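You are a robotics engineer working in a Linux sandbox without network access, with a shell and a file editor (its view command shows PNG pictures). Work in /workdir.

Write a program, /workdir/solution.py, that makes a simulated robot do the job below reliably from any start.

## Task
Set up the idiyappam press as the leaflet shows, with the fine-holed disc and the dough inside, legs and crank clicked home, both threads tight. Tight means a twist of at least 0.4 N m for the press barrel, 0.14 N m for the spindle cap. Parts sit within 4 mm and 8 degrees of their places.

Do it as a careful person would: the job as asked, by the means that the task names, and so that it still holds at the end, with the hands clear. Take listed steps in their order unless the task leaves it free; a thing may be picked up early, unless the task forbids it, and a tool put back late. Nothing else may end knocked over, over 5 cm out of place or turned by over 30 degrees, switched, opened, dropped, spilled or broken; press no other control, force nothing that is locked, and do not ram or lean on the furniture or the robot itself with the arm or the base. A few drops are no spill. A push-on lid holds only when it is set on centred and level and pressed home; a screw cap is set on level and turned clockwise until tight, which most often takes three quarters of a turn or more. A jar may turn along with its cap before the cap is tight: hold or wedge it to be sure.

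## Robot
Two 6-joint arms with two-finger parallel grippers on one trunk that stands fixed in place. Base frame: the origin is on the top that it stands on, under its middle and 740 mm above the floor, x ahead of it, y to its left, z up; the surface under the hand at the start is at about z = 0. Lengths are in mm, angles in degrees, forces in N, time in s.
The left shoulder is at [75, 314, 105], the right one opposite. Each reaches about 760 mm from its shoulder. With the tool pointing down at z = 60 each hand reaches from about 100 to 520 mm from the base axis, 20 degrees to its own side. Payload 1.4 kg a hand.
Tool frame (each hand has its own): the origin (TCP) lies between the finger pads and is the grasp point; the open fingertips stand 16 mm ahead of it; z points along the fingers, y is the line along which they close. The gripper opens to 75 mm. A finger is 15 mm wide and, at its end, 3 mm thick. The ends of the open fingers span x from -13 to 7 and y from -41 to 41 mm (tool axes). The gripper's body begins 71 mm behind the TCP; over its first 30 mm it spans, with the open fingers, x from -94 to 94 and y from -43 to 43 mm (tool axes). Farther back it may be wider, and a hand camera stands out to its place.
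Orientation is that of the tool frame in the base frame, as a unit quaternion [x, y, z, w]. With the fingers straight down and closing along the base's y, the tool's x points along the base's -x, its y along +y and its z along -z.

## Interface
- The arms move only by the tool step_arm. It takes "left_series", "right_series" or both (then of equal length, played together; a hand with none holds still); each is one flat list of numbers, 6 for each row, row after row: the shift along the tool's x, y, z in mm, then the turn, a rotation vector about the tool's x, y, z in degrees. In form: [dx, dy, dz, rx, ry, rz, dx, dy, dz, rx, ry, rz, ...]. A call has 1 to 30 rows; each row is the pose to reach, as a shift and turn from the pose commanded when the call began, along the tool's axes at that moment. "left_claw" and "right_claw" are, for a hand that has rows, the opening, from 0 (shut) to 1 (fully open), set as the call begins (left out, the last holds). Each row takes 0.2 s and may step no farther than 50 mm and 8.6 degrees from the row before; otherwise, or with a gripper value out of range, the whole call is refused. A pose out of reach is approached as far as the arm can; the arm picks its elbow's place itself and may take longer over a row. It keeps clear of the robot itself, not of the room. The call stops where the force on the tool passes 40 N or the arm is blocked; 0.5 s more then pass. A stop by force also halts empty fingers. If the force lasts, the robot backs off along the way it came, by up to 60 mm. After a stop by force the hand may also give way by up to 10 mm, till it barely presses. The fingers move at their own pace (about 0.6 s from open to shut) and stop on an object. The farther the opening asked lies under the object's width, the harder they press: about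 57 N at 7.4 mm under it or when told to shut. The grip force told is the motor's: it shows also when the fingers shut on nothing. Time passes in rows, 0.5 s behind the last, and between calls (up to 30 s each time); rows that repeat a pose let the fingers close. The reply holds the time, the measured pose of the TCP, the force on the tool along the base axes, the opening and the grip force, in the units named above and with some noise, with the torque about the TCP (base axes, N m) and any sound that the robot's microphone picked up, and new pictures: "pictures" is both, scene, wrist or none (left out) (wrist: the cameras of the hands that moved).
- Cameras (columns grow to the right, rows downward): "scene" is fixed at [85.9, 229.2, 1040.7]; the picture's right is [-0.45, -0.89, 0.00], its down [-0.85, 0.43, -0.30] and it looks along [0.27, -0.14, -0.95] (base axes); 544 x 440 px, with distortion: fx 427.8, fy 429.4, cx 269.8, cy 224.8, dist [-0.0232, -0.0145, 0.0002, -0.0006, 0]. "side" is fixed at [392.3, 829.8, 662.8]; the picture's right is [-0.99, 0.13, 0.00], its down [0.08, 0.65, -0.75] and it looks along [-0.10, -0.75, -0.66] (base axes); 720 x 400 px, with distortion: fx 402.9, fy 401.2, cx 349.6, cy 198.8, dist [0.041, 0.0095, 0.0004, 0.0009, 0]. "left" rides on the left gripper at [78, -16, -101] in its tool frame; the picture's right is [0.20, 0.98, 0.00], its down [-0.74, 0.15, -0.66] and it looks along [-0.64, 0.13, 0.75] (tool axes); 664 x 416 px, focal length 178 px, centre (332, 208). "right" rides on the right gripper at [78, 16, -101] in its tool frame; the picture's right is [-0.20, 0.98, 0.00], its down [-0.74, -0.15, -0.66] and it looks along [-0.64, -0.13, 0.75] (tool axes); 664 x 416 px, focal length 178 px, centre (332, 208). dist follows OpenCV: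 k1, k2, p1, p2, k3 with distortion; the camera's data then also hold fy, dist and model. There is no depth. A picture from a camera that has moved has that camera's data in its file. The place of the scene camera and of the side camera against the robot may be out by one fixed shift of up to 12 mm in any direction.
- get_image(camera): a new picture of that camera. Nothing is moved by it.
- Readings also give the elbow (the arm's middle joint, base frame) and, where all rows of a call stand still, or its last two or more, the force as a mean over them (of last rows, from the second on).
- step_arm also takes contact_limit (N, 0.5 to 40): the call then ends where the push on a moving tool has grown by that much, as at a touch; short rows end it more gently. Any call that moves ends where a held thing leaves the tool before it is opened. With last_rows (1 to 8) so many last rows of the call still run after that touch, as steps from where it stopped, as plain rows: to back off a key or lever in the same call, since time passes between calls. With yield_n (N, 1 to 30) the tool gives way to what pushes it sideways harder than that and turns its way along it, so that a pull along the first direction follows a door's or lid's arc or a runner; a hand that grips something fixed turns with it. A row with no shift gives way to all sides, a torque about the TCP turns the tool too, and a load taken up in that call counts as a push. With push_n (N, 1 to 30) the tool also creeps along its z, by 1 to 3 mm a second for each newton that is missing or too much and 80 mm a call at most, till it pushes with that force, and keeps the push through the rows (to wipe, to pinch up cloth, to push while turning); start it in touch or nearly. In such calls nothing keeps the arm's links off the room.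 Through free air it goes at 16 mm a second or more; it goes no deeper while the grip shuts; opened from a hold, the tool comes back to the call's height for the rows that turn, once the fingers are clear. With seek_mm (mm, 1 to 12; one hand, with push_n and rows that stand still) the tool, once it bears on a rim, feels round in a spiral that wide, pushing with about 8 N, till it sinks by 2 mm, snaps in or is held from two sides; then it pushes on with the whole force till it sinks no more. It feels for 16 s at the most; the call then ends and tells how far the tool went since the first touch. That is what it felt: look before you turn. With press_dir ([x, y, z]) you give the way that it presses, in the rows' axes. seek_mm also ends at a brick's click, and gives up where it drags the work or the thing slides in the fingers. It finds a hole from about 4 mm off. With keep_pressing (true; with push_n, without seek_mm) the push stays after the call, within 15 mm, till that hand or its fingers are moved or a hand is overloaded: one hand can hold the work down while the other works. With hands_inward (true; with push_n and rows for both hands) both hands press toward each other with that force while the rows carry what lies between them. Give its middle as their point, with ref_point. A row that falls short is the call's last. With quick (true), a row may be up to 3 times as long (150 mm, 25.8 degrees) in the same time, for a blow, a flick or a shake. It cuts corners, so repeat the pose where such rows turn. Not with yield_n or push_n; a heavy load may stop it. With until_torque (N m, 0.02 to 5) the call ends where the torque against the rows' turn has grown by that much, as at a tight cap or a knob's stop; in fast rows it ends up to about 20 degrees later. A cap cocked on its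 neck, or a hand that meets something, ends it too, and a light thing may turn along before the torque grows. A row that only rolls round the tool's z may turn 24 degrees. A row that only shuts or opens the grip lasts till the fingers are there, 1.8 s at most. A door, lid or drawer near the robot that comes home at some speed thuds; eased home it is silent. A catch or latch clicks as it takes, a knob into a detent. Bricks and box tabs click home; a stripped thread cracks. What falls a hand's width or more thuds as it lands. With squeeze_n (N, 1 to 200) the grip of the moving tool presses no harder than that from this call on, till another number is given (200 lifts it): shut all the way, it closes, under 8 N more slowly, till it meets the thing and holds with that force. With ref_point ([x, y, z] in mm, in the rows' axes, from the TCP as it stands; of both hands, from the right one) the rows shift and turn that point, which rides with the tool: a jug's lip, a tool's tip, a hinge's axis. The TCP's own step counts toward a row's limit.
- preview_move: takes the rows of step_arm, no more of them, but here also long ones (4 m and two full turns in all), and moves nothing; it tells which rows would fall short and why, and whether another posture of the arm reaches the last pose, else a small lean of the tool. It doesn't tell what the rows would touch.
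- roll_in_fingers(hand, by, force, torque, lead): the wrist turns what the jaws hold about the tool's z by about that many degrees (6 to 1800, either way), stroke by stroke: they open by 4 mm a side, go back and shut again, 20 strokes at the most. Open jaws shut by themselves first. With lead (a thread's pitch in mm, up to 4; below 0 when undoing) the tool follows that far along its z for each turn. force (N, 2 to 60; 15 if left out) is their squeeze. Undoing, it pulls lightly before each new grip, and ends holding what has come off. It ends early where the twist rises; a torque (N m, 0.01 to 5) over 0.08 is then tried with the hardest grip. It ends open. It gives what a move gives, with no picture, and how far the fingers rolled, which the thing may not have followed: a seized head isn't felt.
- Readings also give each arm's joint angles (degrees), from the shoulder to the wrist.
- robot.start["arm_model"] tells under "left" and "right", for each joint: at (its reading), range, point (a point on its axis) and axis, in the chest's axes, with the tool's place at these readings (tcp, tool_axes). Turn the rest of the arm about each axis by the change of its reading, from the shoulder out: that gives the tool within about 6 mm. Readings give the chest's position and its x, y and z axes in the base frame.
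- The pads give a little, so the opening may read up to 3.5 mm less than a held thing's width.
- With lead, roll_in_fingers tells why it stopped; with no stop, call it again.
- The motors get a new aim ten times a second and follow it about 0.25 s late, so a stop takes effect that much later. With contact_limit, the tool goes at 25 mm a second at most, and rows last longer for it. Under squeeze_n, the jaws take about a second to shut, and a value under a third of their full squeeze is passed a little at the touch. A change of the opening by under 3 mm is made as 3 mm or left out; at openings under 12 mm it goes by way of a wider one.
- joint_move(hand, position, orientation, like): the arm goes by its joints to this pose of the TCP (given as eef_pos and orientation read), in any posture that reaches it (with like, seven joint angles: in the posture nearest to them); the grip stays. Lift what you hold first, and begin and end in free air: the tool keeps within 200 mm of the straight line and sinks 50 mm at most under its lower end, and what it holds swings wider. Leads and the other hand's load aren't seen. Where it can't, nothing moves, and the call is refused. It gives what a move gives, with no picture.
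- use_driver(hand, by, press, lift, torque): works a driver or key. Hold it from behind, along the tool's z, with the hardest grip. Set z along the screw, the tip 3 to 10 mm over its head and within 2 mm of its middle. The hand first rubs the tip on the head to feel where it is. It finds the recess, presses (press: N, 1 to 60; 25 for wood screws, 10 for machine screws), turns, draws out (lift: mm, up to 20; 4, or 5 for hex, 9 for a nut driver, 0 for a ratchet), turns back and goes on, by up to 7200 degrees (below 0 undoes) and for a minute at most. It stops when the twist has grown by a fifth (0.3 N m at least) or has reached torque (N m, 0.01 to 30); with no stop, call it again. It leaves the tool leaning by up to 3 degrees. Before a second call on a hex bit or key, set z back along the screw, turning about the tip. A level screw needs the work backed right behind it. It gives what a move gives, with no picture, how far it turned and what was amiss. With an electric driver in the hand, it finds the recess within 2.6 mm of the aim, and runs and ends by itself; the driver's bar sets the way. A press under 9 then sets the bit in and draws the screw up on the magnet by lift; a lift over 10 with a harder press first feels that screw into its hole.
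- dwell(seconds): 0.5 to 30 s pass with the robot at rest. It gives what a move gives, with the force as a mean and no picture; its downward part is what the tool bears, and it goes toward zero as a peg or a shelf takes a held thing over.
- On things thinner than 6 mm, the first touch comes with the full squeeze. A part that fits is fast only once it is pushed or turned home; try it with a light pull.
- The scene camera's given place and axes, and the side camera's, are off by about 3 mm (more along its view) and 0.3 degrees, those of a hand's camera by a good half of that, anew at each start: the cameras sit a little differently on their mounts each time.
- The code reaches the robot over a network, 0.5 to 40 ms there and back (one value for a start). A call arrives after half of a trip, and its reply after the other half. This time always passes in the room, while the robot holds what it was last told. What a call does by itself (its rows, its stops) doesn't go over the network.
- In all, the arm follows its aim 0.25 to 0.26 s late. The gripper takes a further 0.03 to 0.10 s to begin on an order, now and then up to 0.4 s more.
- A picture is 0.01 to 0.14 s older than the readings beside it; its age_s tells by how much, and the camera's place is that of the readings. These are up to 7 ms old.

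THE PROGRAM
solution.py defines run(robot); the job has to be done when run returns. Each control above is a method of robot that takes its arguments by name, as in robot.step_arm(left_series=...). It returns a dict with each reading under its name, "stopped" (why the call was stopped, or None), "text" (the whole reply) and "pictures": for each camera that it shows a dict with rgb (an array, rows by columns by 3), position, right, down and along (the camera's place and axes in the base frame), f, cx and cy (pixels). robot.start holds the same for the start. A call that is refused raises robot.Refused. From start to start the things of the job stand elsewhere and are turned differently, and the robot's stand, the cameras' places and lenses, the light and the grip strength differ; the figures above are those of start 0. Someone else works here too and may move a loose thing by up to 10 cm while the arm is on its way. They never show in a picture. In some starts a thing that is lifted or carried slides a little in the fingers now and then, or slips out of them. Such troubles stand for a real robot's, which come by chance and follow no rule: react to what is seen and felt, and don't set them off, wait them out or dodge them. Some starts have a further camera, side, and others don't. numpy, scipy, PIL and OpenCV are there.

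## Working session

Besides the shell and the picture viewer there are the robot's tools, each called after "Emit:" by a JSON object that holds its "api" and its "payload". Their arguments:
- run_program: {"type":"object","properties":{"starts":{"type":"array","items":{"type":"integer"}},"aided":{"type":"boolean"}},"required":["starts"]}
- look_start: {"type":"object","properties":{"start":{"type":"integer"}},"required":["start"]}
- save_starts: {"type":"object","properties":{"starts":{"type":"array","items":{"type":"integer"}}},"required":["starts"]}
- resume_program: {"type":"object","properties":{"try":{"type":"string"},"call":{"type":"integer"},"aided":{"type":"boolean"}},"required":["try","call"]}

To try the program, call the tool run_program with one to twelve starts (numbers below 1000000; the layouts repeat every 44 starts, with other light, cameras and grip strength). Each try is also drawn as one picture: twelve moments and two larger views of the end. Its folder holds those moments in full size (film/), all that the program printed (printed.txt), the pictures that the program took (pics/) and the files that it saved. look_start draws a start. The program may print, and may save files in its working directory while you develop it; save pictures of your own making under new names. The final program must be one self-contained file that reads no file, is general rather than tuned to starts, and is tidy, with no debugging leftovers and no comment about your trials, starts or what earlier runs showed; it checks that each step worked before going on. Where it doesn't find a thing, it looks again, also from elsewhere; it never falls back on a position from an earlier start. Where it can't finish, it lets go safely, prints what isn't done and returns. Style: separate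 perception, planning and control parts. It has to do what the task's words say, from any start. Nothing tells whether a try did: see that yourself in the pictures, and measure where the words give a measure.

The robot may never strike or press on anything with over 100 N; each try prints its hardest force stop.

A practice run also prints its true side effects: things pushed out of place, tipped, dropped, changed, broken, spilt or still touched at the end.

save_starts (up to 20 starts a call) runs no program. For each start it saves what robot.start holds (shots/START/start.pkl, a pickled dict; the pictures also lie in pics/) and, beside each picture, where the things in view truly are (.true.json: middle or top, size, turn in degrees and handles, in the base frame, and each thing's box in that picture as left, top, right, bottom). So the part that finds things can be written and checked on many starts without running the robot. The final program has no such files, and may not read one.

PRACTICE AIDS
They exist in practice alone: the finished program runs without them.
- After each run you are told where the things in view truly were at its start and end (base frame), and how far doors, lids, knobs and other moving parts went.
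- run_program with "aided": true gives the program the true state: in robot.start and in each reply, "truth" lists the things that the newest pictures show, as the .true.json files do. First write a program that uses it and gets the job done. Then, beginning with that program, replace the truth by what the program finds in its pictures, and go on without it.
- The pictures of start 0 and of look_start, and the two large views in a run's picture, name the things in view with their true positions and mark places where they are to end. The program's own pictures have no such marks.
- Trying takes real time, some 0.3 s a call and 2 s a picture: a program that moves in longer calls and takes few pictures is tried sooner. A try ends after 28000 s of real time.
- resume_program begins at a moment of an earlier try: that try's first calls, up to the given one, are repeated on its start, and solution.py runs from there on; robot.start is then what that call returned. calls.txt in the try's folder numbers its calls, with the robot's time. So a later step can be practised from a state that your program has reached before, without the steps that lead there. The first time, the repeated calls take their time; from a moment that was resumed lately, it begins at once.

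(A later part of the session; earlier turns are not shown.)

Emit:
{"api": "run_program", "payload": {"starts": [0,1,2,3], "aided": true}}

```text
start 0: the program ran to its end; ended at 322 s after 216 calls; force stops 0; side effects: none; picture: runs/021_start0/film.png
truly, at the start (base frame, mm): round press board middle [360.0, 74.0, 10.0], turned -86.0 degrees; noodle dish middle [302.0, 459.0, 14.0], turned -96.0 degrees; three-cornered bracket middle [291.0, 306.0, 15.0], turned -96.0 degrees; fine-holed disc middle [254.0, -168.0, 16.0], turned -98.0 degrees; rice dough roll middle [355.0, -92.0, 31.0], turned -98.0 degrees; brass piston middle [339.0, -169.0, 16.0], turned -98.0 degrees; press leg middle [441.0, 464.0, 54.0], turned -96.0 degrees; press leg middle [435.0, 410.0, 54.0], turned -96.0 degrees; press leg middle [430.0, 355.0, 54.0], turned -96.0 degrees; press barrel middle [436.0, -128.0, 44.0], turned -98.0 degrees; spindle cap middle [420.0, -241.0, 39.0], turned -98.0 degrees; press crank middle [325.0, -275.0, 23.0], turned -98.0 degrees; dark tray middle [340.0, -199.0, 7.0], turned -98.0 degrees; slotted disc middle [243.0, -247.0, 16.0], turned -98.0 degrees; dark tray middle [333.0, 370.0, 10.0], turned -96.0 degrees; star-holed disc middle [264.0, -88.0, 16.0], turned -98.0 degrees
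truly, at the end (base frame, mm): round press board middle [360.0, 74.0, 10.0], turned -86.0 degrees; noodle dish middle [360.0, 74.0, 30.0], turned -149.0 degrees; three-cornered bracket middle [375.0, 74.0, 101.0], turned -87.0 degrees; fine-holed disc middle [360.0, 73.0, 97.0], turned -67.0 degrees; rice dough roll middle [355.0, -92.0, 31.0], turned -98.0 degrees; brass piston middle [339.0, -169.0, 16.0], turned -98.0 degrees; press leg middle [325.0, 125.0, 54.0], turned -153.0 degrees; press leg middle [332.0, 18.0, 54.0], turned -158.0 degrees; press leg middle [421.0, 78.0, 54.0], turned -136.0 degrees; press barrel middle [436.0, -128.0, 44.0], turned -98.0 degrees; spindle cap middle [420.0, -241.0, 39.0], turned -98.0 degrees; press crank middle [325.0, -275.0, 23.0], turned -98.0 degrees; dark tray middle [333.0, 370.0, 10.0], turned -96.0 degrees; slotted disc middle [243.0, -247.0, 16.0], turned -98.0 degrees
FAILED 216 Stopped('a pose was out of reach')

start 1: the program ran to its end; ended at 166 s after 86 calls; force stops 0; side effects: none; picture: runs/021_start1/film.png
truly, at the start (base frame, mm): round press board middle [365.0, 161.0, 10.0], turned -95.0 degrees; noodle dish middle [311.0, 539.0, 14.0], turned -92.0 degrees; three-cornered bracket middle [311.0, 386.0, 15.0], turned -92.0 degrees; fine-holed disc middle [268.0, -91.0, 16.0], turned -90.0 degrees; rice dough roll middle [359.0, -3.0, 31.0], turned -90.0 degrees; brass piston middle [353.0, -81.0, 16.0], turned -90.0 degrees; press leg middle [449.0, 554.0, 54.0], turned -92.0 degrees; press leg middle [448.0, 499.0, 54.0], turned -92.0 degrees; press leg middle [446.0, 444.0, 54.0], turned -92.0 degrees; press barrel middle [443.0, -28.0, 44.0], turned -90.0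 degrees; spindle cap middle [442.0, -142.0, 39.0], turned -90.0 degrees; press crank middle [352.0, -188.0, 23.0], turned -90.0 degrees; slotted disc middle [267.0, -171.0, 16.0], turned -90.0 degrees; dark tray middle [348.0, 453.0, 10.0], turned -92.0 degrees; dark tray middle [358.0, -111.0, 7.0], turned -90.0 degrees; star-holed disc middle [268.0, -11.0, 16.0], turned -90.0 degrees
truly, at the end (base frame, mm): round press board middle [365.0, 161.0, 10.0], turned -95.0 degrees; noodle dish middle [311.0, 539.0, 14.0], turned -92.0 degrees; three-cornered bracket middle [311.0, 386.0, 15.0], turned -92.0 degrees; fine-holed disc middle [268.0, -91.0, 16.0], turned -90.0 degrees; rice dough roll middle [359.0, -3.0, 31.0], turned -90.0 degrees; brass piston middle [353.0, -81.0, 16.0], turned -90.0 degrees; press leg middle [449.0, 554.0, 54.0], turned -92.0 degrees; press leg middle [447.0, 499.0, 54.0], turned -86.0 degrees; press leg middle [427.0, 156.0, 54.0], turned -134.0 degrees; press barrel middle [443.0, -28.0, 44.0], turned -90.0 degrees; spindle cap middle [442.0, -142.0, 39.0], turned -90.0 degrees; press crank middle [352.0, -188.0, 23.0], turned -90.0 degrees; dark tray middle [348.0, 453.0, 10.0], turned -92.0 degrees; press leaflet middle [606.0, 179.0, 133.0], turned -90.0 degrees
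FAILED 86 Stopped('stopped in row 5 (left hand): the held thing left the tool; the commanded pose is now the measured one')

start 2: the program ran to its end; ended at 202 s after 119 calls; force stops 0; side effects: press leg is still touched; picture: runs/021_start2/film.png
truly, at the start (base frame, mm): round press board middle [331.0, 168.0, 10.0], turned -96.0 degrees; noodle dish middle [295.0, 528.0, 14.0], turned -85.0 degrees; three-cornered bracket middle [315.0, 376.0, 15.0], turned -85.0 degrees; fine-holed disc middle [244.0, -91.0, 16.0], turned -84.0 degrees; rice dough roll middle [325.0, 6.0, 31.0], turned -84.0 degrees; brass piston middle [328.0, -73.0, 16.0], turned -84.0 degrees; press leg middle [430.0, 561.0, 54.0], turned -85.0 degrees; press leg middle [435.0, 506.0, 54.0], turned -85.0 degrees; press leg middle [441.0, 451.0, 54.0], turned -85.0 degrees; press barrel middle [412.0, -10.0, 44.0], turned -84.0 degrees; spindle cap middle [423.0, -123.0, 39.0], turned -84.0 degrees; press crank middle [338.0, -179.0, 23.0], turned -84.0 degrees; slotted disc middle [252.0, -171.0, 16.0], turned -84.0 degrees; dark tray middle [335.0, -102.0, 7.0], turned -84.0 degrees; dark tray middle [343.0, 447.0, 10.0], turned -85.0 degrees; star-holed disc middle [236.0, -11.0, 16.0], turned -84.0 degrees
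truly, at the end (base frame, mm): round press board middle [331.0, 168.0, 10.0], turned -96.0 degrees; noodle dish middle [295.0, 528.0, 14.0], turned -85.0 degrees; three-cornered bracket middle [315.0, 376.0, 15.0], turned -85.0 degrees; fine-holed disc middle [244.0, -91.0, 16.0], turned -84.0 degrees; rice dough roll middle [325.0, 6.0, 31.0], turned -84.0 degrees; brass piston middle [328.0, -73.0, 16.0], turned -84.0 degrees; press leg middle [393.0, 162.0, 54.0], turned -129.0 degrees; press leg middle [305.0, 225.0, 54.0], turned -147.0 degrees; press leg middle [295.0, 117.0, 74.0], turned -146.0 degrees; press barrel middle [412.0, -10.0, 44.0], turned -84.0 degrees; spindle cap middle [423.0, -123.0, 39.0], turned -84.0 degrees; press crank middle [338.0, -179.0, 23.0], turned -84.0 degrees; star-holed disc middle [236.0, -11.0, 16.0], turned -84.0 degrees; dark tray middle [335.0, -102.0, 7.0], turned -84.0 degrees; slotted disc middle [252.0, -171.0, 16.0], turned -84.0 degrees; press leaflet middle [609.0, 142.0, 133.0], turned -89.0 degrees
FAILED 119 Setback('the leg does not show in the fingers')

start 3: the program ran to its end; ended at 257 s after 179 calls; force stops 0; side effects: press leg is still touched; picture: runs/021_start3/film.png
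truly, at the start (base frame, mm): round press board middle [344.0, -40.0, 10.0], turned -92.0 degrees; noodle dish middle [324.0, 313.0, 14.0], turned -92.0 degrees; three-cornered bracket middle [325.0, 160.0, 15.0], turned -92.0 degrees; fine-holed disc middle [228.0, -287.0, 16.0], turned -87.0 degrees; rice dough roll middle [313.0, -195.0, 31.0], turned -87.0 degrees; brass piston middle [312.0, -273.0, 16.0], turned -87.0 degrees; press leg middle [462.0, 329.0, 54.0], turned -92.0 degrees; press leg middle [460.0, 274.0, 54.0], turned -92.0 degrees; press leg middle [459.0, 219.0, 54.0], turned -92.0 degrees; press barrel middle [399.0, -215.0, 44.0], turned -87.0 degrees; spindle cap middle [405.0, -328.0, 39.0], turned -87.0 degrees; press crank middle [318.0, -380.0, 23.0], turned -87.0 degrees; dark tray middle [361.0, 227.0, 10.0], turned -92.0 degrees; dark tray middle [319.0, -303.0, 7.0], turned -87.0 degrees; slotted disc middle [232.0, -367.0, 16.0], turned -87.0 degrees; star-holed disc middle [224.0, -207.0, 16.0], turned -87.0 degrees
truly, at the end (base frame, mm): round press board middle [343.0, -40.0, 10.0], turned -92.0 degrees; noodle dish middle [324.0, 313.0, 14.0], turned -92.0 degrees; three-cornered bracket middle [325.0, 160.0, 15.0], turned -92.0 degrees; fine-holed disc middle [228.0, -287.0, 16.0], turned -87.0 degrees; rice dough roll middle [313.0, -195.0, 31.0], turned -87.0 degrees; brass piston middle [312.0, -273.0, 16.0], turned -87.0 degrees; press leg middle [309.0, -92.0, 86.0], turned -153.0 degrees; press leg middle [314.0, 15.0, 54.0], turned -136.0 degrees; press leg middle [405.0, -42.0, 54.0], turned -125.0 degrees; press barrel middle [399.0, -215.0, 44.0], turned -87.0 degrees; spindle cap middle [405.0, -328.0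, 39.0], turned -87.0 degrees; press crank middle [318.0, -380.0, 23.0], turned -87.0 degrees; star-holed disc middle [224.0, -207.0, 16.0], turned -87.0 degrees; dark tray middle [319.0, -303.0, 7.0], turned -87.0 degrees; slotted disc middle [232.0, -367.0, 16.0], turned -87.0 degrees; press leaflet middle [617.0, -8.0, 133.0], turned -91.0 degrees
FAILED 179 Setback('the leg does not go in')
```

```bash
cd /workdir; cat runs/021_start0/out.txt | cut -c1-200 | awk '!/travel/ || NR>24'
```

```text
  48  travel right [  99.9 -526.5  225. ] -80 16 gap 74.9
  48  found tray@[337.6 369.2   0. ] err[ 4.6 -0.8  0. ] yaw-0.2 tilt 0.0/0
  48  found tray@[ 343.3 -201.7   -0. ] err[ 3.3 -2.7 -0. ] yaw0.1 tilt 0.0/0
  48  found board@[363.6  71.6  -0. ] err[ 3.6 -2.4 -0. ] yaw-0.3 tilt 0.0/0
  48  found bracket@[280.3 306.5   4. ] err[ 4.7 -1.1 -0. ] yaw-0.1 tilt 0.0/0
  48  found dish@[306.5 457.9   4. ] err[ 4.5 -1.1  0. ] yaw0.0 tilt 0.0/0
  48  found barrel@[ 442.1 -109.3    4. ] err[ 3.1 -2.6  0. ] yaw2.8 tilt 0.0/0
  48  found cap@[ 423.3 -243.3    4. ] err[ 3.3 -2.3 -0. ] yaw-0.0 tilt 0.0/0
  48  found disc@[ 256.6 -169.6   14. ] err[ 2.6 -1.6 -0. ] yaw-0.0 tilt 0.0/0
  48  found piston@[ 342.2 -171.3    4. ] err[ 3.2 -2.3 -0. ] yaw-0.0 tilt 0.0/0
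  48  found dough@[357.9 -94.7   4. ] err[ 2.9 -2.7  0. ] yaw-0.0 tilt 0.0/0
  48  found crank@[ 331.8 -250.9    4. ] err[ 3.  -2.6  0. ] yaw-0.1 tilt 0.0/0
  48  found leg@[446.5 463.4   7. ] err[ 5.5 -0.6  0. ] yaw-0.0 tilt 0.0/0
  48  found leg@[434.5 353.6   7. ] err[ 4.5 -1.4  0. ] yaw-0.0 tilt 0.0/0
  48  found leg@[440.4 408.4   7. ] err[ 5.4 -1.6  0. ] yaw-0.0 tilt 0.0/0
  48  found disc@[267.5 -90.2  14. ] err[ 3.5 -2.2 -0. ] yaw-0.0 tilt 0.0/0
  48  found disc@[ 245.7 -248.9   14. ] err[ 2.7 -1.9 -0. ] yaw-0.0 tilt 0.0/0
  48  left [ -0.2   0.2   0.6  -4.1  -1.2  -1.5  -2.   -0.3   5.8   0.   -0.1  -0.  -10.9  -1.6   4.9  -0.1  -0.8  -0. ]
  48  right [-0.8  0.1  0.4  1.8 -1.9 -2.3 -2.6  0.9  1.4  0.1  0.1  0.1 10.9 -2.5  0.9 -0.2 -0.6 -0. ]
  48  cpu 47.57
  48  === STEP 0 set in the leg clock 91.2 cpu 47.57
  49  travel left [434.5 353.6 120. ] 8 10 gap 40.0
  50  sight_part 0.46 leg@[433.9 353.3   7. ] err[ 3.9 -1.7 -0. ] yaw-0.0 tilt 0.0/0 trim [ 2.3 -0.  -1.4 -0.1  0.4  0.7]
  51  approach z 96.97 miss [0.  0.7 0.8] [-0.3 -0.2 -0.1] F [4.1 1.3 1.7] gap 40.0
  52  approach z 84.97 miss [-0.3  0.7 -1.3] [-0.4 -0.   0.2] F [2.6 1.4 3.6] gap 40.0
  53  sight_part 0.52 leg@[434.  353.4   6.8] err[ 4.  -1.6 -0.2] yaw-0.0 tilt 0.0/0 trim [-0.6  0.4 -1.1 -1.3 -0.6  0.5]
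  54  approach z 78.81 miss [-0.2 -1.   0.5] [-0.3  0.   0.1] F [ 1.7 -0.7  1.4] gap 40.0
  55  approach z 74.81 miss [0.5 0.1 1.5] [-0.3 -0.2  0.2] F [1.3 0.1 0.9] gap 40.0
  56  fingers 0 -> 13.0
  58  travel left [425.9  75.3 103.5] -32 10 gap 13.0
  59  sight_held 0.39 leg@[424.7  77.6  40. ] err[ 2.7 -1.4 -0. ] yaw-0.0 tilt 0.2/1 moved [-0.8 -0.  -0.1] [ 0.3  0.4 -0.1]
  59  sight_press 0.65 board@[363.4  71.7  -0. ] err[ 3.4 -2.3 -0. ] yaw-0.3 tilt 0.0/0 | board@[363.4  71.7  -0. ] err[ 3.4 -2.3 -0. ] yaw-0.3 tilt 0.0/0 trim [ 0.3  1.  -1.9 -0.1  0.2 -0.5]
  60  approach z 30.0 miss [0.1 0.4 3.2] [-0.2  0.   0.1] F [ 8.1 -3.2  2.9] gap 13.0
  61  approach z 27.0 miss [-0.5 -0.5  0.6] [-0.2  0.1 -0. ] F [ 3.7 -2.8  1.6] gap 13.0
  62  sight_held 0.44 leg@[424.9  74.9  25.8] err[ 3.9 -2.1 -2.2] yaw-0.0 tilt 0.6/1 moved [ 0.1 -0.3 -1.8] [ 0.3 -0.4 -0. ]
  62  sight_press 0.63 board@[363.5  71.7  -0. ] err[ 3.5 -2.3 -0. ] yaw-0.3 tilt 0.0/0 | board@[363.5  71.7  -0. ] err[ 3.5 -2.3 -0. ] yaw-0.3 tilt 0.0/0 trim [-0.3  1.1 -2.6  0.3 -1.  -0.6]
  63  approach z 25.0 miss [-2.   0.8  1.4] [-0.2  0.2 -0. ] F [-5.7  2.6 -3.4] gap 13.0
  64  approach z 23.5 miss [-1.8  0.7 -0.5] [-0.   0.6 -0.1] F [-5.5  3.6 -3.8] gap 13.0
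  65  approach z 18.0 miss [-0.7  0.  -4.4] [-0.3  0.4  0. ] F [-1.3 -0.4 -0.8] gap 13.0
  66  approach z 12.5 miss [-0.4  0.4 -0.2] [-0.3  0.5  0.1] F [ 4.5 -3.9  1.3] gap 13.0
  67  approach z 7.0 miss [-0.5  0.1 -1.1] [-0.4  0.2  0. ] F [-1.3  1.4 -1.6] gap 13.0
  68  press 3 hd -31.55 lag 0.06 miss [-0.3  0.8 -1. ] z 6.04 F [-1.5  1.7  0.9] M -0.02 gap 13.0
  69  press 8 hd -31.55 lag -0.04 miss [-0.7  0.6 -1.4] z 5.63 F [-1.7  2.2  5.4] M -0.02 gap 13.0
  70  press 10 hd -31.55 lag 0.09 miss [-0.2  1.1 -1.6] z 5.39 F [-3.2  1.5  6. ] M -0.01 gap 13.0
  71  press 13 hd -31.55 lag 0.0 miss [-0.5  1.  -2. ] z 5.02 F [-3.8  2.7  9.4] M 0.0 gap 13.0
  72  press 16 hd -31.55 lag -0.07 miss [-0.9  0.5 -2.3] z 4.72 F [-3.   2.1 11.4] M -0.02 gap 13.0
  73  > ['heard: snap']
  73  press 19 hd -31.55 lag -0.04 miss [-0.7  0.9 -3.3] z 3.76 F [ 1.  -0.9 17.5] M -0.03 gap 13.0
  74  press 0.0 hd -31.59 lag 0.18 miss [ 1.  -0.2  1.4] z 5.15 F [-2.9  2.2 -1. ] M 0.01 gap 13.0
  75  fingers 36 -> 35.9
  77  sight_press 0.6 board@[363.5  71.8  -0. ] err[ 3.5 -2.2 -0. ] yaw-0.4 tilt 0.0/0 | board@[363.5  71.8  -0. ] err[ 3.5 -2.2 -0. ] yaw-0.4 tilt 0.0/0 trim [ 0.8  1.1 -1.7  0.1  0.1 -0.6]
  77  sight_fitted 0.37 leg@[425.3  75.8   6.6] err[ 3.3 -2.2 -0.4] yaw-0.0 tilt 0.4/0 off [-0.1  0.1 -0.4]
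  77  === STEP 1 set in the leg clock 155.1 cpu 48.74
  78  travel left [440.4 408.4 120. ] 16 7 gap 39.8
  79  sight_part 0.4 leg@[439.6 407.9   7. ] err[ 4.6 -2.1 -0. ] yaw-0.0 tilt 0.0/0 trim [-0.2 -0.4 -0.3 -1.  -0.3  0.7]
  80  approach z 97.0 miss [-0.1 -0.4 -0. ] [0.2 0.1 0.1] F [4.6 1.  0.6] gap 39.8
  81  approach z 85.0 miss [-0.2 -0.3 -0.3] [0.1 0.1 0.1] F [4.8 1.6 1.7] gap 39.8
  82  sight_part 0.47 leg@[439.8 407.9   7. ] err[ 4.8 -2.1 -0. ] yaw-0.0 tilt 0.0/0 trim [-0.7 -0.3 -1.4 -1.1  0.3  0.8]
  83  approach z 78.98 miss [0.7 0.  0.9] [ 0.2 -0.1  0.1] F [4.3 0.2 1. ] gap 39.8
  84  approach z 74.98 miss [ 0.1 -0.2 -0.4] [ 0.1 -0.1  0.1] F [5.9 0.2 2.2] gap 39.8
  85  fingers 0 -> 13.0
  87  travel left [335.7  16.5 101.3] -46 7 gap 13.0
  88  sight_held 0.38 leg@[337.   16.6  39. ] err[ 4.  -1.4 -3. ] yaw-0.0 tilt 0.9/1 moved [ 0.5 -0.1 -2.8] [-0.4 -0.2  0. ]
  88  sight_press 0.69 board@[363.5  71.8  -0. ] err[ 3.5 -2.2 -0. ] yaw-0.3 tilt 0.0/0 | leg@[425.2  75.9   7. ] err[ 3.2 -2.1 -0. ] yaw-0.0 tilt 0.0/0 trim [-0.2  0.5 -1.5  0.2 -0.1 -0.1]
  89  approach z 30.0 miss [0.3 0.1 1.2] [-0.  -0.2 -0.1] F [ 1.8 -0.8  1.9] gap 13.0
  90  approach z 27.0 miss [-0.2 -0.1 -0.1] [ 0.1 -0.2 -0.2] F [ 1.6 -0.6  0.5] gap 13.0
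  91  sight_held 0.38 leg@[336.1  16.1  26.9] err[ 3.1 -1.9 -3.1] yaw-0.0 tilt 0.4/0 moved [ 0.3 -0.1 -0. ] [-0.2 -0.1  0. ]
  91  sight_press 0.68 board@[363.1  71.4  -0. ] err[ 3.1 -2.6 -0. ] yaw-0.3 tilt 0.0/0 | leg@[424.8  75.6   7. ] err[ 2.8 -2.4  0. ] yaw-0.0 tilt 0.0/0 trim [-0.9  1.1 -2.1 -0.  -2.7 -2.7]
  92  approach z 25.0 miss [-0.8 -1.  -0.2] [0.  0.1 0.1] F [-1.  -1.1  0.7] gap 13.0
  93  approach z 23.5 miss [-0.2  0.2  0.5] [0.2 0.1 0.2] F [-0.9  0.7  0.2] gap 13.0
  94  approach z 18.0 miss [ 0.1  0.2 -0.9] [0.1 0.2 0.2] F [ 3.8 -3.7  0.7] gap 13.0
  95  approach z 12.5 miss [ 0.   0.4 -0.2] [0.  0.1 0.2] F [ 4.6 -3.9  1.3] gap 13.0
  96  approach z 7.0 miss [0.1 0.4 1. ] [-0.   0.   0.2] F [ 4.2 -3.1  0.5] gap 13.0
  97  press 3 hd -45.8 lag 0.11 miss [-0.6 -0.4 -1.5] z 5.5 F [ 1.3 -1.9  2.4] M 0.0 gap 13.0
  98  press 8 hd -45.8 lag 0.12 miss [-0.7 -0.1 -2. ] z 4.97 F [-1.5  1.2  5.1] M 0.03 gap 13.0
  99  press 10 hd -45.8 lag 0.2 miss [-0.3  0.5 -2.3] z 4.7 F [ 0.4 -0.3  7.7] M 0.03 gap 13.0
 100  press 13 hd -45.8 lag 0.14 miss [-0.7  0.2 -2.6] z 4.44 F [ 0.9 -0.6 10.3] M 0.01 gap 13.0
 101  press 16 hd -45.8 lag 0.29 miss [ 0.2  1.1 -3.1] z 3.89 F [ 3.  -1.3 15.1] M -0.02 gap 13.0
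 102  > ['heard: snap']
 102  press 19 hd -45.8 lag 0.08 miss [-0.9  0.2 -4.1] z 2.85 F [ 0.6 -0.8 17.1] M 0.0 gap 13.0
 103  press 0.0 hd -45.72 lag 0.13 miss [1.2 0.1 1.5] z 4.33 F [-0.6 -0.7 -0.9] M 0.0 gap 13.0
 104  fingers 36 -> 36.1
 106  sight_press 0.66 board@[363.1  71.6  -0. ] err[ 3.1 -2.4 -0. ] yaw-0.4 tilt 0.0/0 | leg@[424.9  75.6   7. ] err[ 2.9 -2.4  0. ] yaw0.0 tilt 0.0/0 trim [ 1.5  1.2 -1.9  0.1 -1.9 -1.5]
 106  sight_fitted 0.35 leg@[335.4  16.2   6.1] err[ 3.4 -1.8 -0.9] yaw-0.0 tilt 0.1/0 off [-0.2  0.4 -0.9]
 106  === STEP 2 set in the leg clock 189.6 cpu 50.1
 107  travel left [446.5 463.4 120. ] 23 10 gap 40.0
 108  sight_part 0.4 leg@[445.7 462.8   7. ] err[ 4.7 -1.2 -0. ] yaw-0.0 tilt 0.0/0 trim [ 0.4 -0.1 -0.1 -0.6  0.4  0.7]
 109  approach z 96.99 miss [ 0.1 -0.9 -1.5] [-0.1  0.3  0.1] F [6.6 1.7 2. ] gap 40.0
 110  approach z 84.99 miss [ 0.6 -0.7  0.1] [-0.1  0.3  0.1] F [5.2 2.4 1.9] gap 40.0
 111  sight_part 0.48 leg@[445.5 462.8   7. ] err[ 4.5 -1.2 -0. ] yaw-0.0 tilt 0.0/0 trim [-0.2 -0.2 -1.1 -1.2  0.9  1.5]
 112  approach z 78.95 miss [ 0.1 -0.7 -3. ] [-0.   0.2  0. ] F [6.4 2.6 1.2] gap 40.0
 113  approach z 74.95 miss [0.9 0.8 1.3] [-0.  -0.1  0.1] F [ 0.2 -0.3  0.1] gap 40.0
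 114  fingers 0 -> 13.0
 116  travel left [329.7 122.6 104.1] -33 10 gap 13.0
 117  sight_held 0.32 leg@[328.  123.6  33.6] err[ 2.  -1.4  0.6] yaw0.0 tilt 0.6/1 moved [-0.1 -0.7  0.4] [ 0.5 -0.3 -0.1]
 117  sight_press 0.66 board@[363.2  71.8  -0. ] err[ 3.2 -2.2 -0. ] yaw-0.3 tilt 0.0/0 | leg@[335.6  16.4   7. ] err[ 3.6 -1.6  0. ] yaw-0.0 tilt 0.0/0 trim [ 0.3  2.6 -3.9  1.2 -0.9 -1.2]
 118  approach z 30.0 miss [-1.  -0.1 -0.4] [-0.1  0.6 -0.1] F [ 6.9 -3.3  2. ] gap 13.0
 119  approach z 27.0 miss [0.2 0.3 0.2] [-0.3  0.2  0. ] F [ 4.2 -1.8  1.6] gap 13.0
 120  sight_held 0.31 leg@[328.7 123.7  27.3] err[ 2.7 -1.3  0.3] yaw0.0 tilt 0.6/0 moved [-0.3 -0.   0.1] [ 0.2  0.1 -0. ]
 120  sight_press 0.65 board@[363.3  72.   -0. ] err[ 3.3 -2.  -0. ] yaw-0.1 tilt 0.0/0 | leg@[335.8  16.5   7. ] err[ 3.8 -1.5  0. ] yaw-0.0 tilt 0.0/0 trim [ 0.5  2.6 -3.8  1.3 -0.5 -0.7]
 121  approach z 25.0 miss [0.8 0.3 0.2] [-0.1 -0.2 -0.3] F [ 4.2 -0.8  0.3] gap 13.0
 122  approach z 23.5 miss [0.  0.2 1. ] [ 0.1 -0.3 -0.5] F [-0.9  0.8  0.8] gap 13.0
 123  approach z 18.0 miss [-0.1  0.2 -1.6] [ 0.1 -0.  -0.5] F [-1.7  1.4  0.1] gap 13.0
 124  approach z 12.5 miss [-0.2  0.1  0.1] [ 0.2  0.1 -0.5] F [ 0.9 -0.1  1.3] gap 13.0
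 125  approach z 7.0 miss [-0.8  0.2  1.9] [ 0.2  0.1 -0.4] F [ 1.2 -1.   3.8] gap 13.0
 126  press 3 hd -33.33 lag -0.45 miss [-0.5  0.   1.8] z 8.83 F [ 1.4 -1.1  3.9] M -0.06 gap 13.0
 127  press 8 hd -33.33 lag -0.4 miss [-0.5  0.5  1.5] z 8.55 F [0.7 0.2 7. ] M -0.01 gap 13.0
 128  press 10 hd -33.33 lag -0.43 miss [-0.6  0.4  1.4] z 8.38 F [ 0.3 -1.4  9.7] M -0.02 gap 13.0
 129  press 13 hd -33.33 lag -0.36 miss [-0.7  1.   1.3] z 8.28 F [ 0.  -0.2 12.2] M 0.0 gap 13.0
 130  > ['heard: snap']
 130  press 16 hd -33.33 lag -0.37 miss [-0.6  0.8  0.1] z 7.07 F [ 0.8 -0.3 15.3] M -0.03 gap 13.0
 131  press 0.0 hd -33.7 lag 0.22 miss [0.6 0.2 0.9] z 7.95 F [-0.7  0.7 -1.1] M 0.02 gap 13.0
 132  fingers 36 -> 35.9
 134  sight_press 0.63 board@[363.3  72.   -0. ] err[ 3.3 -2.  -0. ] yaw-0.6 tilt 0.0/0 | leg@[335.4  16.7   7. ] err[ 3.4 -1.3  0. ] yaw-0.0 tilt 0.0/0 trim [ 0.7  2.6 -2.9  0.2 -0.7 -0.2]
 134  sight_fitted 0.28 leg@[328.9 123.7   6.8] err[ 3.9 -1.3 -0.2] yaw0.0 tilt 0.3/0 off [ 0.1  0.2 -0.2]
 134  === STEP 3 set in the dish clock 223.1 cpu 51.34
 135  travel left [271.  490.2  63. ] 48 4 gap 25.0
 136  sight_part 0.82 dish@[307.3 458.1   3.8] err[ 5.3 -0.9 -0.2] yaw0.0 tilt 0.0/0 trim [-2.   2.2 -1.6 -2.  -1.9 -1.8]
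 137  approach z 39.8 miss [-0.   0.3  0. ] [0.4 0.3 0.2] F [ 0.7 -0.5  1.3] gap 25.0
 138  approach z 27.8 miss [-0.6 -0.3 -0.2] [0.3 0.3 0.1] F [ 0.4 -1.   1.5] gap 25.0
 139  sight_part 0.78 dish@[307.4 457.9   3.6] err[ 5.4 -1.1 -0.4] yaw0.0 tilt 0.0/0 trim [-3.1  3.  -3.  -1.5 -2.9 -2.9]
 140  approach z 21.61 miss [0.5 0.5 0.1] [0.4 0.3 0.1] F [2.1 2.  1.1] gap 25.0
 141  approach z 17.61 miss [ 0.4 -0.4 -0.1] [0.1 0.3 0.2] F [ 0.7 -1.1  0.7] gap 25.0
 142  fingers 0 -> 2.6
 144  travel left [368.8 119.5 129.4] -7 4 gap 2.6
 145  sight_held 0.73 dish@[363.6  72.8 119.4] err[ 3.6 -3.2  0.4] yaw0.0 tilt 0.9/1 moved [ 2.   0.7 -0.7] [-0.  -0.5 -1.3]
 145  sight_press 0.58 board@[363.2  72.   -0. ] err[ 3.2 -2.  -0. ] yaw-0.5 tilt 0.0/0 | leg@[328.6 123.5   7. ] err[ 3.6 -1.5  0. ] yaw0.0 tilt 0.0/0 trim [-0.8 -2.1  2.  -2.6 -2.7 -0.5]
 146  approach z 111.0 miss [-0.9  1.1 -2.8] [0.5 0.2 0.1] F [-2.7  0.6 -0.4] gap 2.6
 147  approach z 108.0 miss [-1.4 -0.5  0.1] [ 0.2  0.3 -0. ] F [-2.7  1.4 -1.9] gap 2.6
 148  sight_held 0.74 dish@[361.6  71.9 108.5] err[ 2.6 -3.1  0.5] yaw-0.0 tilt 0.6/1 moved [-0.2  0.4  0.4] [-0.1  0.2  0.1]
 148  sight_press 0.58 board@[363.2  71.9  -0. ] err[ 3.2 -2.1 -0. ] yaw-0.5 tilt 0.0/0 | leg@[328.5 123.4   7. ] err[ 3.5 -1.6  0. ] yaw-0.0 tilt 0.0/0 trim [-0.1 -0.8  0.3 -1.8 -2.9 -0.4]
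 149  approach z 106.0 miss [ 1.1 -0.4  0.1] [ 0.1 -0.   0. ] F [ 3.9 -0.8  0.9] gap 2.6
 150  approach z 104.5 miss [ 0.6 -0.3  0.3] [ 0.2  0.1 -0. ] F [-0.3  0.3  1.2] gap 2.6
 151  approach z 98.0 miss [-0.2  0.2 -0.6] [ 0.3  0.3 -0. ] F [ 3.7 -0.9  0.1] gap 2.6
 152  approach z 91.5 miss [0.2 0.6 0.3] [ 0.1 -0.2 -0. ] F [ 3.9 -1.9  1.2] gap 2.6
 153  approach z 85.0 miss [-0.5  0.1 -1.5] [ 0.2  0.2 -0.1] F [-1.   0.7  0.7] gap 2.6
 154  approach z 78.5 miss [-0.2 -0.2 -0.8] [ 0.1 -0.1 -0. ] F [ 3.4 -1.1  0.4] gap 2.6
 155  approach z 72.0 miss [-0.3 -0.3  0.4] [ 0.1 -0.1 -0.1] F [0.3 0.9 1.6] gap 2.6
 156  approach z 65.5 miss [-0.2 -0.  -1.6] [ 0.2 -0.  -0.1] F [ 1.1 -1.2  1.2] gap 2.6
 157  approach z 59.0 miss [-0.3  0.1  0.1] [ 0.1 -0.1 -0.1] F [ 0.7 -1.4  0.9] gap 2.6
 158  approach z 52.5 miss [-0.1  0.1  0.8] [ 0.1 -0.2 -0.1] F [ 0.7 -0.7  0. ] gap 2.6
 159  approach z 46.0 miss [ 0.3 -0.2  1.4] [ 0.  -0.3 -0.1] F [ 0.2 -0.2  1.4] gap 2.6
 160  approach z 39.5 miss [ 0.3 -0.1 -1.2] [ 0.2 -0.  -0.1] F [-1.8  0.1  1.4] gap 2.6
 161  approach z 33.0 miss [-0.2 -0.1  0.7] [ 0.1 -0.  -0.1] F [0.5 0.4 1. ] gap 2.6
 162  approach z 26.5 miss [ 0.8 -0.3 -0.2] [ 0.2 -0.  -0.1] F [ 0.7 -1.2  1. ] gap 2.6
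 163  approach z 20.0 miss [ 0. -0.  0.] [ 0.2 -0.  -0.1] F [ 1.4 -1.3  1.3] gap 2.6
 164  press 3 hd -6.93 lag -0.11 miss [-0.1 -0.2  0.1] z 19.96 F [-0.1 -0.4  0.9] M -0.02 gap 2.6
 165  press 3 hd -6.94 lag -0.1 miss [-0.1 -0.2  0.1] z 19.96 F [ 0.1 -0.7  1.3] M -0.03 gap 2.6
 166  press 0.0 hd -7.04 lag 0.01 miss [ 0.3  0.2 -0.2] z 19.76 F [ 0.4 -0.3  0. ] M 0.01 gap 2.6
 167  fingers 14 -> 13.5
 169  sight_press 0.56 board@[363.4  72.   -0. ] err[ 3.4 -2.  -0. ] yaw-0.5 tilt 0.0/0 | leg@[328.7 123.5   7. ] err[ 3.7 -1.5  0. ] yaw0.0 tilt 0.0/0 trim [-1.3  1.3 -2.3  0.3 -3.4 -0.1]
 169  sight_fitted 0.84 dish@[363.6  72.1  20.2] err[ 3.6 -1.9  0.2] yaw-0.0 tilt 0.5/0 off [0.4 0.2 0.2]
 169  === STEP 4 set in the bracket clock 264.3 cpu 53.08
 170  travel left [280.3 306.5  65. ] -43 7 gap 74.9
 171  sight_part 0.67 bracket@[279.7 306.7   3.9] err[ 4.1 -0.9 -0.1] yaw-0.0 tilt 0.0/0 trim [-0.7  2.5  0.2 -3.1 -0.1 -1.1]
 172  approach z 41.91 miss [ 0.1 -0.3 -0.3] [-0.3 -0.1 -0. ] F [0.2 0.4 2.3] gap 74.9
 173  approach z 29.91 miss [-0.9 -0.1 -0.8] [-0.4  0.3  0.1] F [ 0.2 -1.3  2. ] gap 74.9
 174  sight_part 0.67 bracket@[279.8 306.6   3.7] err[ 4.2 -1.  -0.3] yaw0.1 tilt 0.0/0 trim [-0.9  3.8 -1.  -3.4 -0.3 -1.1]
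 175  approach z 23.69 miss [-0.2 -0.1 -0.2] [-0.4  0.3  0. ] F [ 0.3 -0.7  1.9] gap 74.9
 176  approach z 19.69 miss [-0.7  0.3 -1. ] [-0.3  0.   0.1] F [ 1.7 -0.1  1.3] gap 74.9
 177  fingers 0 -> 57.5
 179  travel left [362.7  72.4 130.5] -34 7 gap 57.5
 180  sight_held 0.63 bracket@[360.6  74.  118.1] err[ 3.  -1.2  1.1] yaw0.1 tilt 0.8/1 moved [ 0.2 -0.2 -0.1] [ 0.1 -0.4 -0.1]
 180  sight_press 0.66 board@[363.1  72.   -0. ] err[ 3.1 -2.  -0. ] yaw-0.5 tilt 0.0/0 | dish@[363.3  72.1  20. ] err[ 3.3 -1.9  0. ] yaw0.0 tilt 0.0/0 trim [-0.4 -1.1  0.8 -1.5 -0.9 -1.8]
 181  approach z 111.0 miss [-1.4  0.4  2.5] [-0.3  0.3 -0.3] F [-4.9  4.  -5.9] gap 57.5
 182  approach z 108.0 miss [-0.3  0.9 -2. ] [ 0.1  0.3 -0.1] F [-1.2  1.5 -3.2] gap 57.5
 183  sight_held 0.66 bracket@[362.8  72.8 105.9] err[ 3.3 -2.4  0.9] yaw0.5 tilt 0.3/1 moved [ 0.  -0.1 -0.1] [ 0. -0. -0.]
 183  sight_press 0.67 board@[363.   71.7  -0. ] err[ 3.  -2.3 -0. ] yaw-0.4 tilt 0.0/0 | dish@[363.2  71.7  20. ] err[ 3.2 -2.3  0. ] yaw0.0 tilt 0.0/0 trim [-1.3  0.1 -1.1  0.  -3.4 -2.2]
 184  approach z 106.0 miss [-0.3  0.4  0.1] [ 0.3  0.1 -0.3] F [-0.5  1.7 -3.3] gap 57.5
 185  approach z 104.5 miss [ 0.4 -0.6  1.1] [ 0.2 -0.1 -0.5] F [ 5.5 -3.3 -1.1] gap 57.5
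 186  approach z 99.67 miss [-0.3 -0.  -1.9] [ 0.4  0.1 -0.4] F [ 6.  -4.  -0.9] gap 57.5
 187  approach z 94.83 miss [-0.3  0.  -0.3] [ 0.5  0.1 -0.5] F [ 5.2 -2.2 -2.3] gap 57.5
 188  approach z 90.0 miss [-0.2 -0.3  0.3] [ 0.2 -0.2 -0.5] F [ 5.1 -3.3 -0.2] gap 57.5
 189  press 3 hd -33.73 lag -0.41 miss [-0.3 -0.   0.3] z 90.31 F [-2.   0.4 -2.5] M -0.03 gap 57.5
 190  press 8 hd -33.73 lag -0.44 miss [-0.7 -0.4 -0.2] z 89.79 F [-0.8  1.1  3. ] M -0.03 gap 57.5
 191  press 0.0 hd -34.17 lag 0.01 miss [-0.2 -0.3  0.6] z 90.41 F [ 4.7 -1.6 -1.9] M 0.02 gap 57.5
 192  fingers 75 -> 74.9
 194  sight_press 0.54 board@[363.1  72.   -0. ] err[ 3.1 -2.  -0. ] yaw-0.3 tilt 0.0/0 | dish@[363.4  72.   20. ] err[ 3.4 -2.   0. ] yaw0.0 tilt 0.0/0 trim [-1.1  1.  -1.6  0.5 -1.2 -0.5]
 194  sight_fitted 0.62 bracket@[363.2  71.4  89.7] err[ 3.7 -1.8 -0.3] yaw0.3 tilt 0.5/0 off [ 0.3 -0.3 -0.3]
 194  === STEP 5 set in the disc clock 293.1 cpu 54.66
 195  travel left [ 256.6 -169.6   67. ] -67 16 gap 61.9
 196  sight_part 0.77 disc@[ 256.5 -169.5   14.1] err[ 2.5 -1.5  0.1] yaw-0.0 tilt 0.0/0 trim [ 2.1  0.7 -1.7  0.6 -0.  -0.3]
 197  approach z 44.05 miss [-0.8  1.  -6.2] [0.6 0.2 0.4] F [-0.3 -0.2 -1.4] gap 61.9
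 198  approach z 32.05 miss [-0.1 -0.4 -1.2] [0.1 0.1 0.5] F [  5.1 -10.6   2.2] gap 61.9
 199  sight_part 0.86 disc@[ 256.6 -169.5   13.9] err[ 2.6 -1.5 -0.1] yaw-0.0 tilt 0.0/0 trim [-0.3  2.4 -3.1  0.6 -1.3  1.2]
 200  approach z 25.91 miss [-1.4  0.1 -0.7] [ 0.4 -0.2 -0. ] F [ 2.9 -8.   1.5] gap 61.9
 201  approach z 21.91 miss [0.3 0.  1. ] [ 0.1 -0.2  0.2] F [ 1.5 -7.3  1. ] gap 61.9
 202  fingers 0 -> 45.8
 204  travel left [362.8  71.7 135.1] -37 16 gap 45.8
 205  sight_held 0.7 disc@[361.1  68.8 122.6] err[ 3.1 -2.2 -0.4] yaw0.0 tilt 1.0/1 moved [-0.2  0.1 -0.8] [-0.1  0.   0. ]
 205  sight_press 0.52 board@[363.   71.9  -0. ] err[ 3.  -2.1 -0. ] yaw-0.5 tilt 0.0/0 | bracket@[363.1  71.3  90. ] err[ 3.5 -1.9 -0. ] yaw0.2 tilt 0.0/0 trim [-1.2 -0.9  1.2 -2.3 -2.6 -1.3]
 206  approach z 121.0 miss [-0.9 -1.1 -2.3] [0.4 0.4 0.1] F [ 4.1 -3.3  1.5] gap 45.8
 207  approach z 118.0 miss [-0.5 -0.1 -0.4] [0.2 0.1 0.3] F [ 2.9 -2.9  2.4] gap 45.8
 208  sight_held 0.64 disc@[362.5  71.3 117.8] err[ 4.5 -1.7 -0.2] yaw0.0 tilt 0.3/0 moved [-0.1  0.1  0.2] [-0.1 -0.1  0. ]
 208  sight_press 0.55 board@[363.1  71.9  -0. ] err[ 3.1 -2.1 -0. ] yaw-0.5 tilt 0.0/0 | bracket@[363.2  71.3  90. ] err[ 3.6 -1.9 -0. ] yaw0.2 tilt 0.0/0 trim [-1.   0.7 -1.2 -0.2 -1.7 -0.6]
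 209  approach z 116.0 miss [0.5 0.4 0.8] [ 0.2 -0.   0.3] F [ 3.8 -3.3  0.7] gap 45.8
 210  approach z 114.5 miss [-0.3  0.4  0.1] [-0.  -0.2  0.3] F [ 4.8 -4.6  2.5] gap 45.8
 211  approach z 113.0 miss [ 1.1 -1.2  1.4] [-0.1 -0.5  0.2] F [-1.7  2.3 -1.5] gap 45.8
 212  press 0.0 hd -36.8 lag -0.13 miss [-0.7  0.1 -0.2] z 114.19 F [-0.9  1.2 -1.1] M 0.01 gap 45.8
 213  fingers 58 -> 57.7
 215  sight_press 0.68 board@[363.   71.9  -0. ] err[ 3.  -2.1 -0. ] yaw-0.4 tilt 0.0/0 | bracket@[363.1  71.3  90. ] err[ 3.5 -1.9 -0. ] yaw0.3 tilt 0.0/0 trim [ 0.2  0.1 -0.3 -0.3 -1.5 -1.2]
 215  sight_fitted 0.7 disc@[365.   70.3  93.2] err[ 5.  -2.7 -1.8] yaw-0.0 tilt 0.6/0 off [ 1.8 -1.  -1.8]
 215  === STEP 6 set in the barrel clock 317.2 cpu 56.38
 216  > ['left hand out of reach, approached as far as the arm can: row 17 (row 17: joint 4 at its end (1 is at the shoulder); short by 28.0 mm and 7.0 degrees)']
 216  !!! SETBACK a pose was out of reach
 216  Traceback (most recent call last):
  File "solution.py", line 1715, in run
    try: D.job.work(first);say('END clock',D.clock,'cpu',time.process_time())
         ~~~~~~~~~~^^^^^^^
  File "solution.py", line 1636, in work
    step()
    ~~~~^^
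  File "solution.py", line 1581, in fit_part
    self.take(grasp, part)
    ~~~~~~~~~^^^^^^^^^^^^^
  File "solution.py", line 1464, in take
    self.travel(arm, grasp.tool(part.place + lift * UP), how.opening)
    ~~~~~~~~~~~^^^^^^^^^^^^^^^^^^^^^^^^^^^^^^^^^^^^^^^^^^^^^^^^^^^^^^
  File "solution.py", line 1681, in f
    try: r=g(*a,**k)
           ~^^^^^^^^
  File "solution.py", line 1411, in travel
    self.park()
    ~~~~~~~~~^^
  File "solution.py", line 1422, in park
    self.travel(self.out, rest_pose(self.out))
    ~~~~~~~~~~~^^^^^^^^^^^^^^^^^^^^^^^^^^^^^^^
  File "solution.py", line 1681, in f
    try: r=g(*a,**k)
           ~^^^^^^^^
  File "solution.py", line 1418, in travel
    arm.follow(corners, 28 if arm.held else 45, rest=2, gap=gap)
    ~~~~~~~~~~^^^^^^^^^^^^^^^^^^^^^^^^^^^^^^^^^^^^^^^^^^^^^^^^^^
  File "solution.py", line 1309, in follow
    self.play(aims[1:] + aims[-1:] * rest, **options)
    ~~~~~~~~~^^^^^^^^^^^^^^^^^^^^^^^^^^^^^^^^^^^^^^^^
  File "solution.py", line 1281, in play
    raise Stopped(reply["stopped"] or "a pose was out of reach")
<run_path>.Stopped: a pose was out of reach
```

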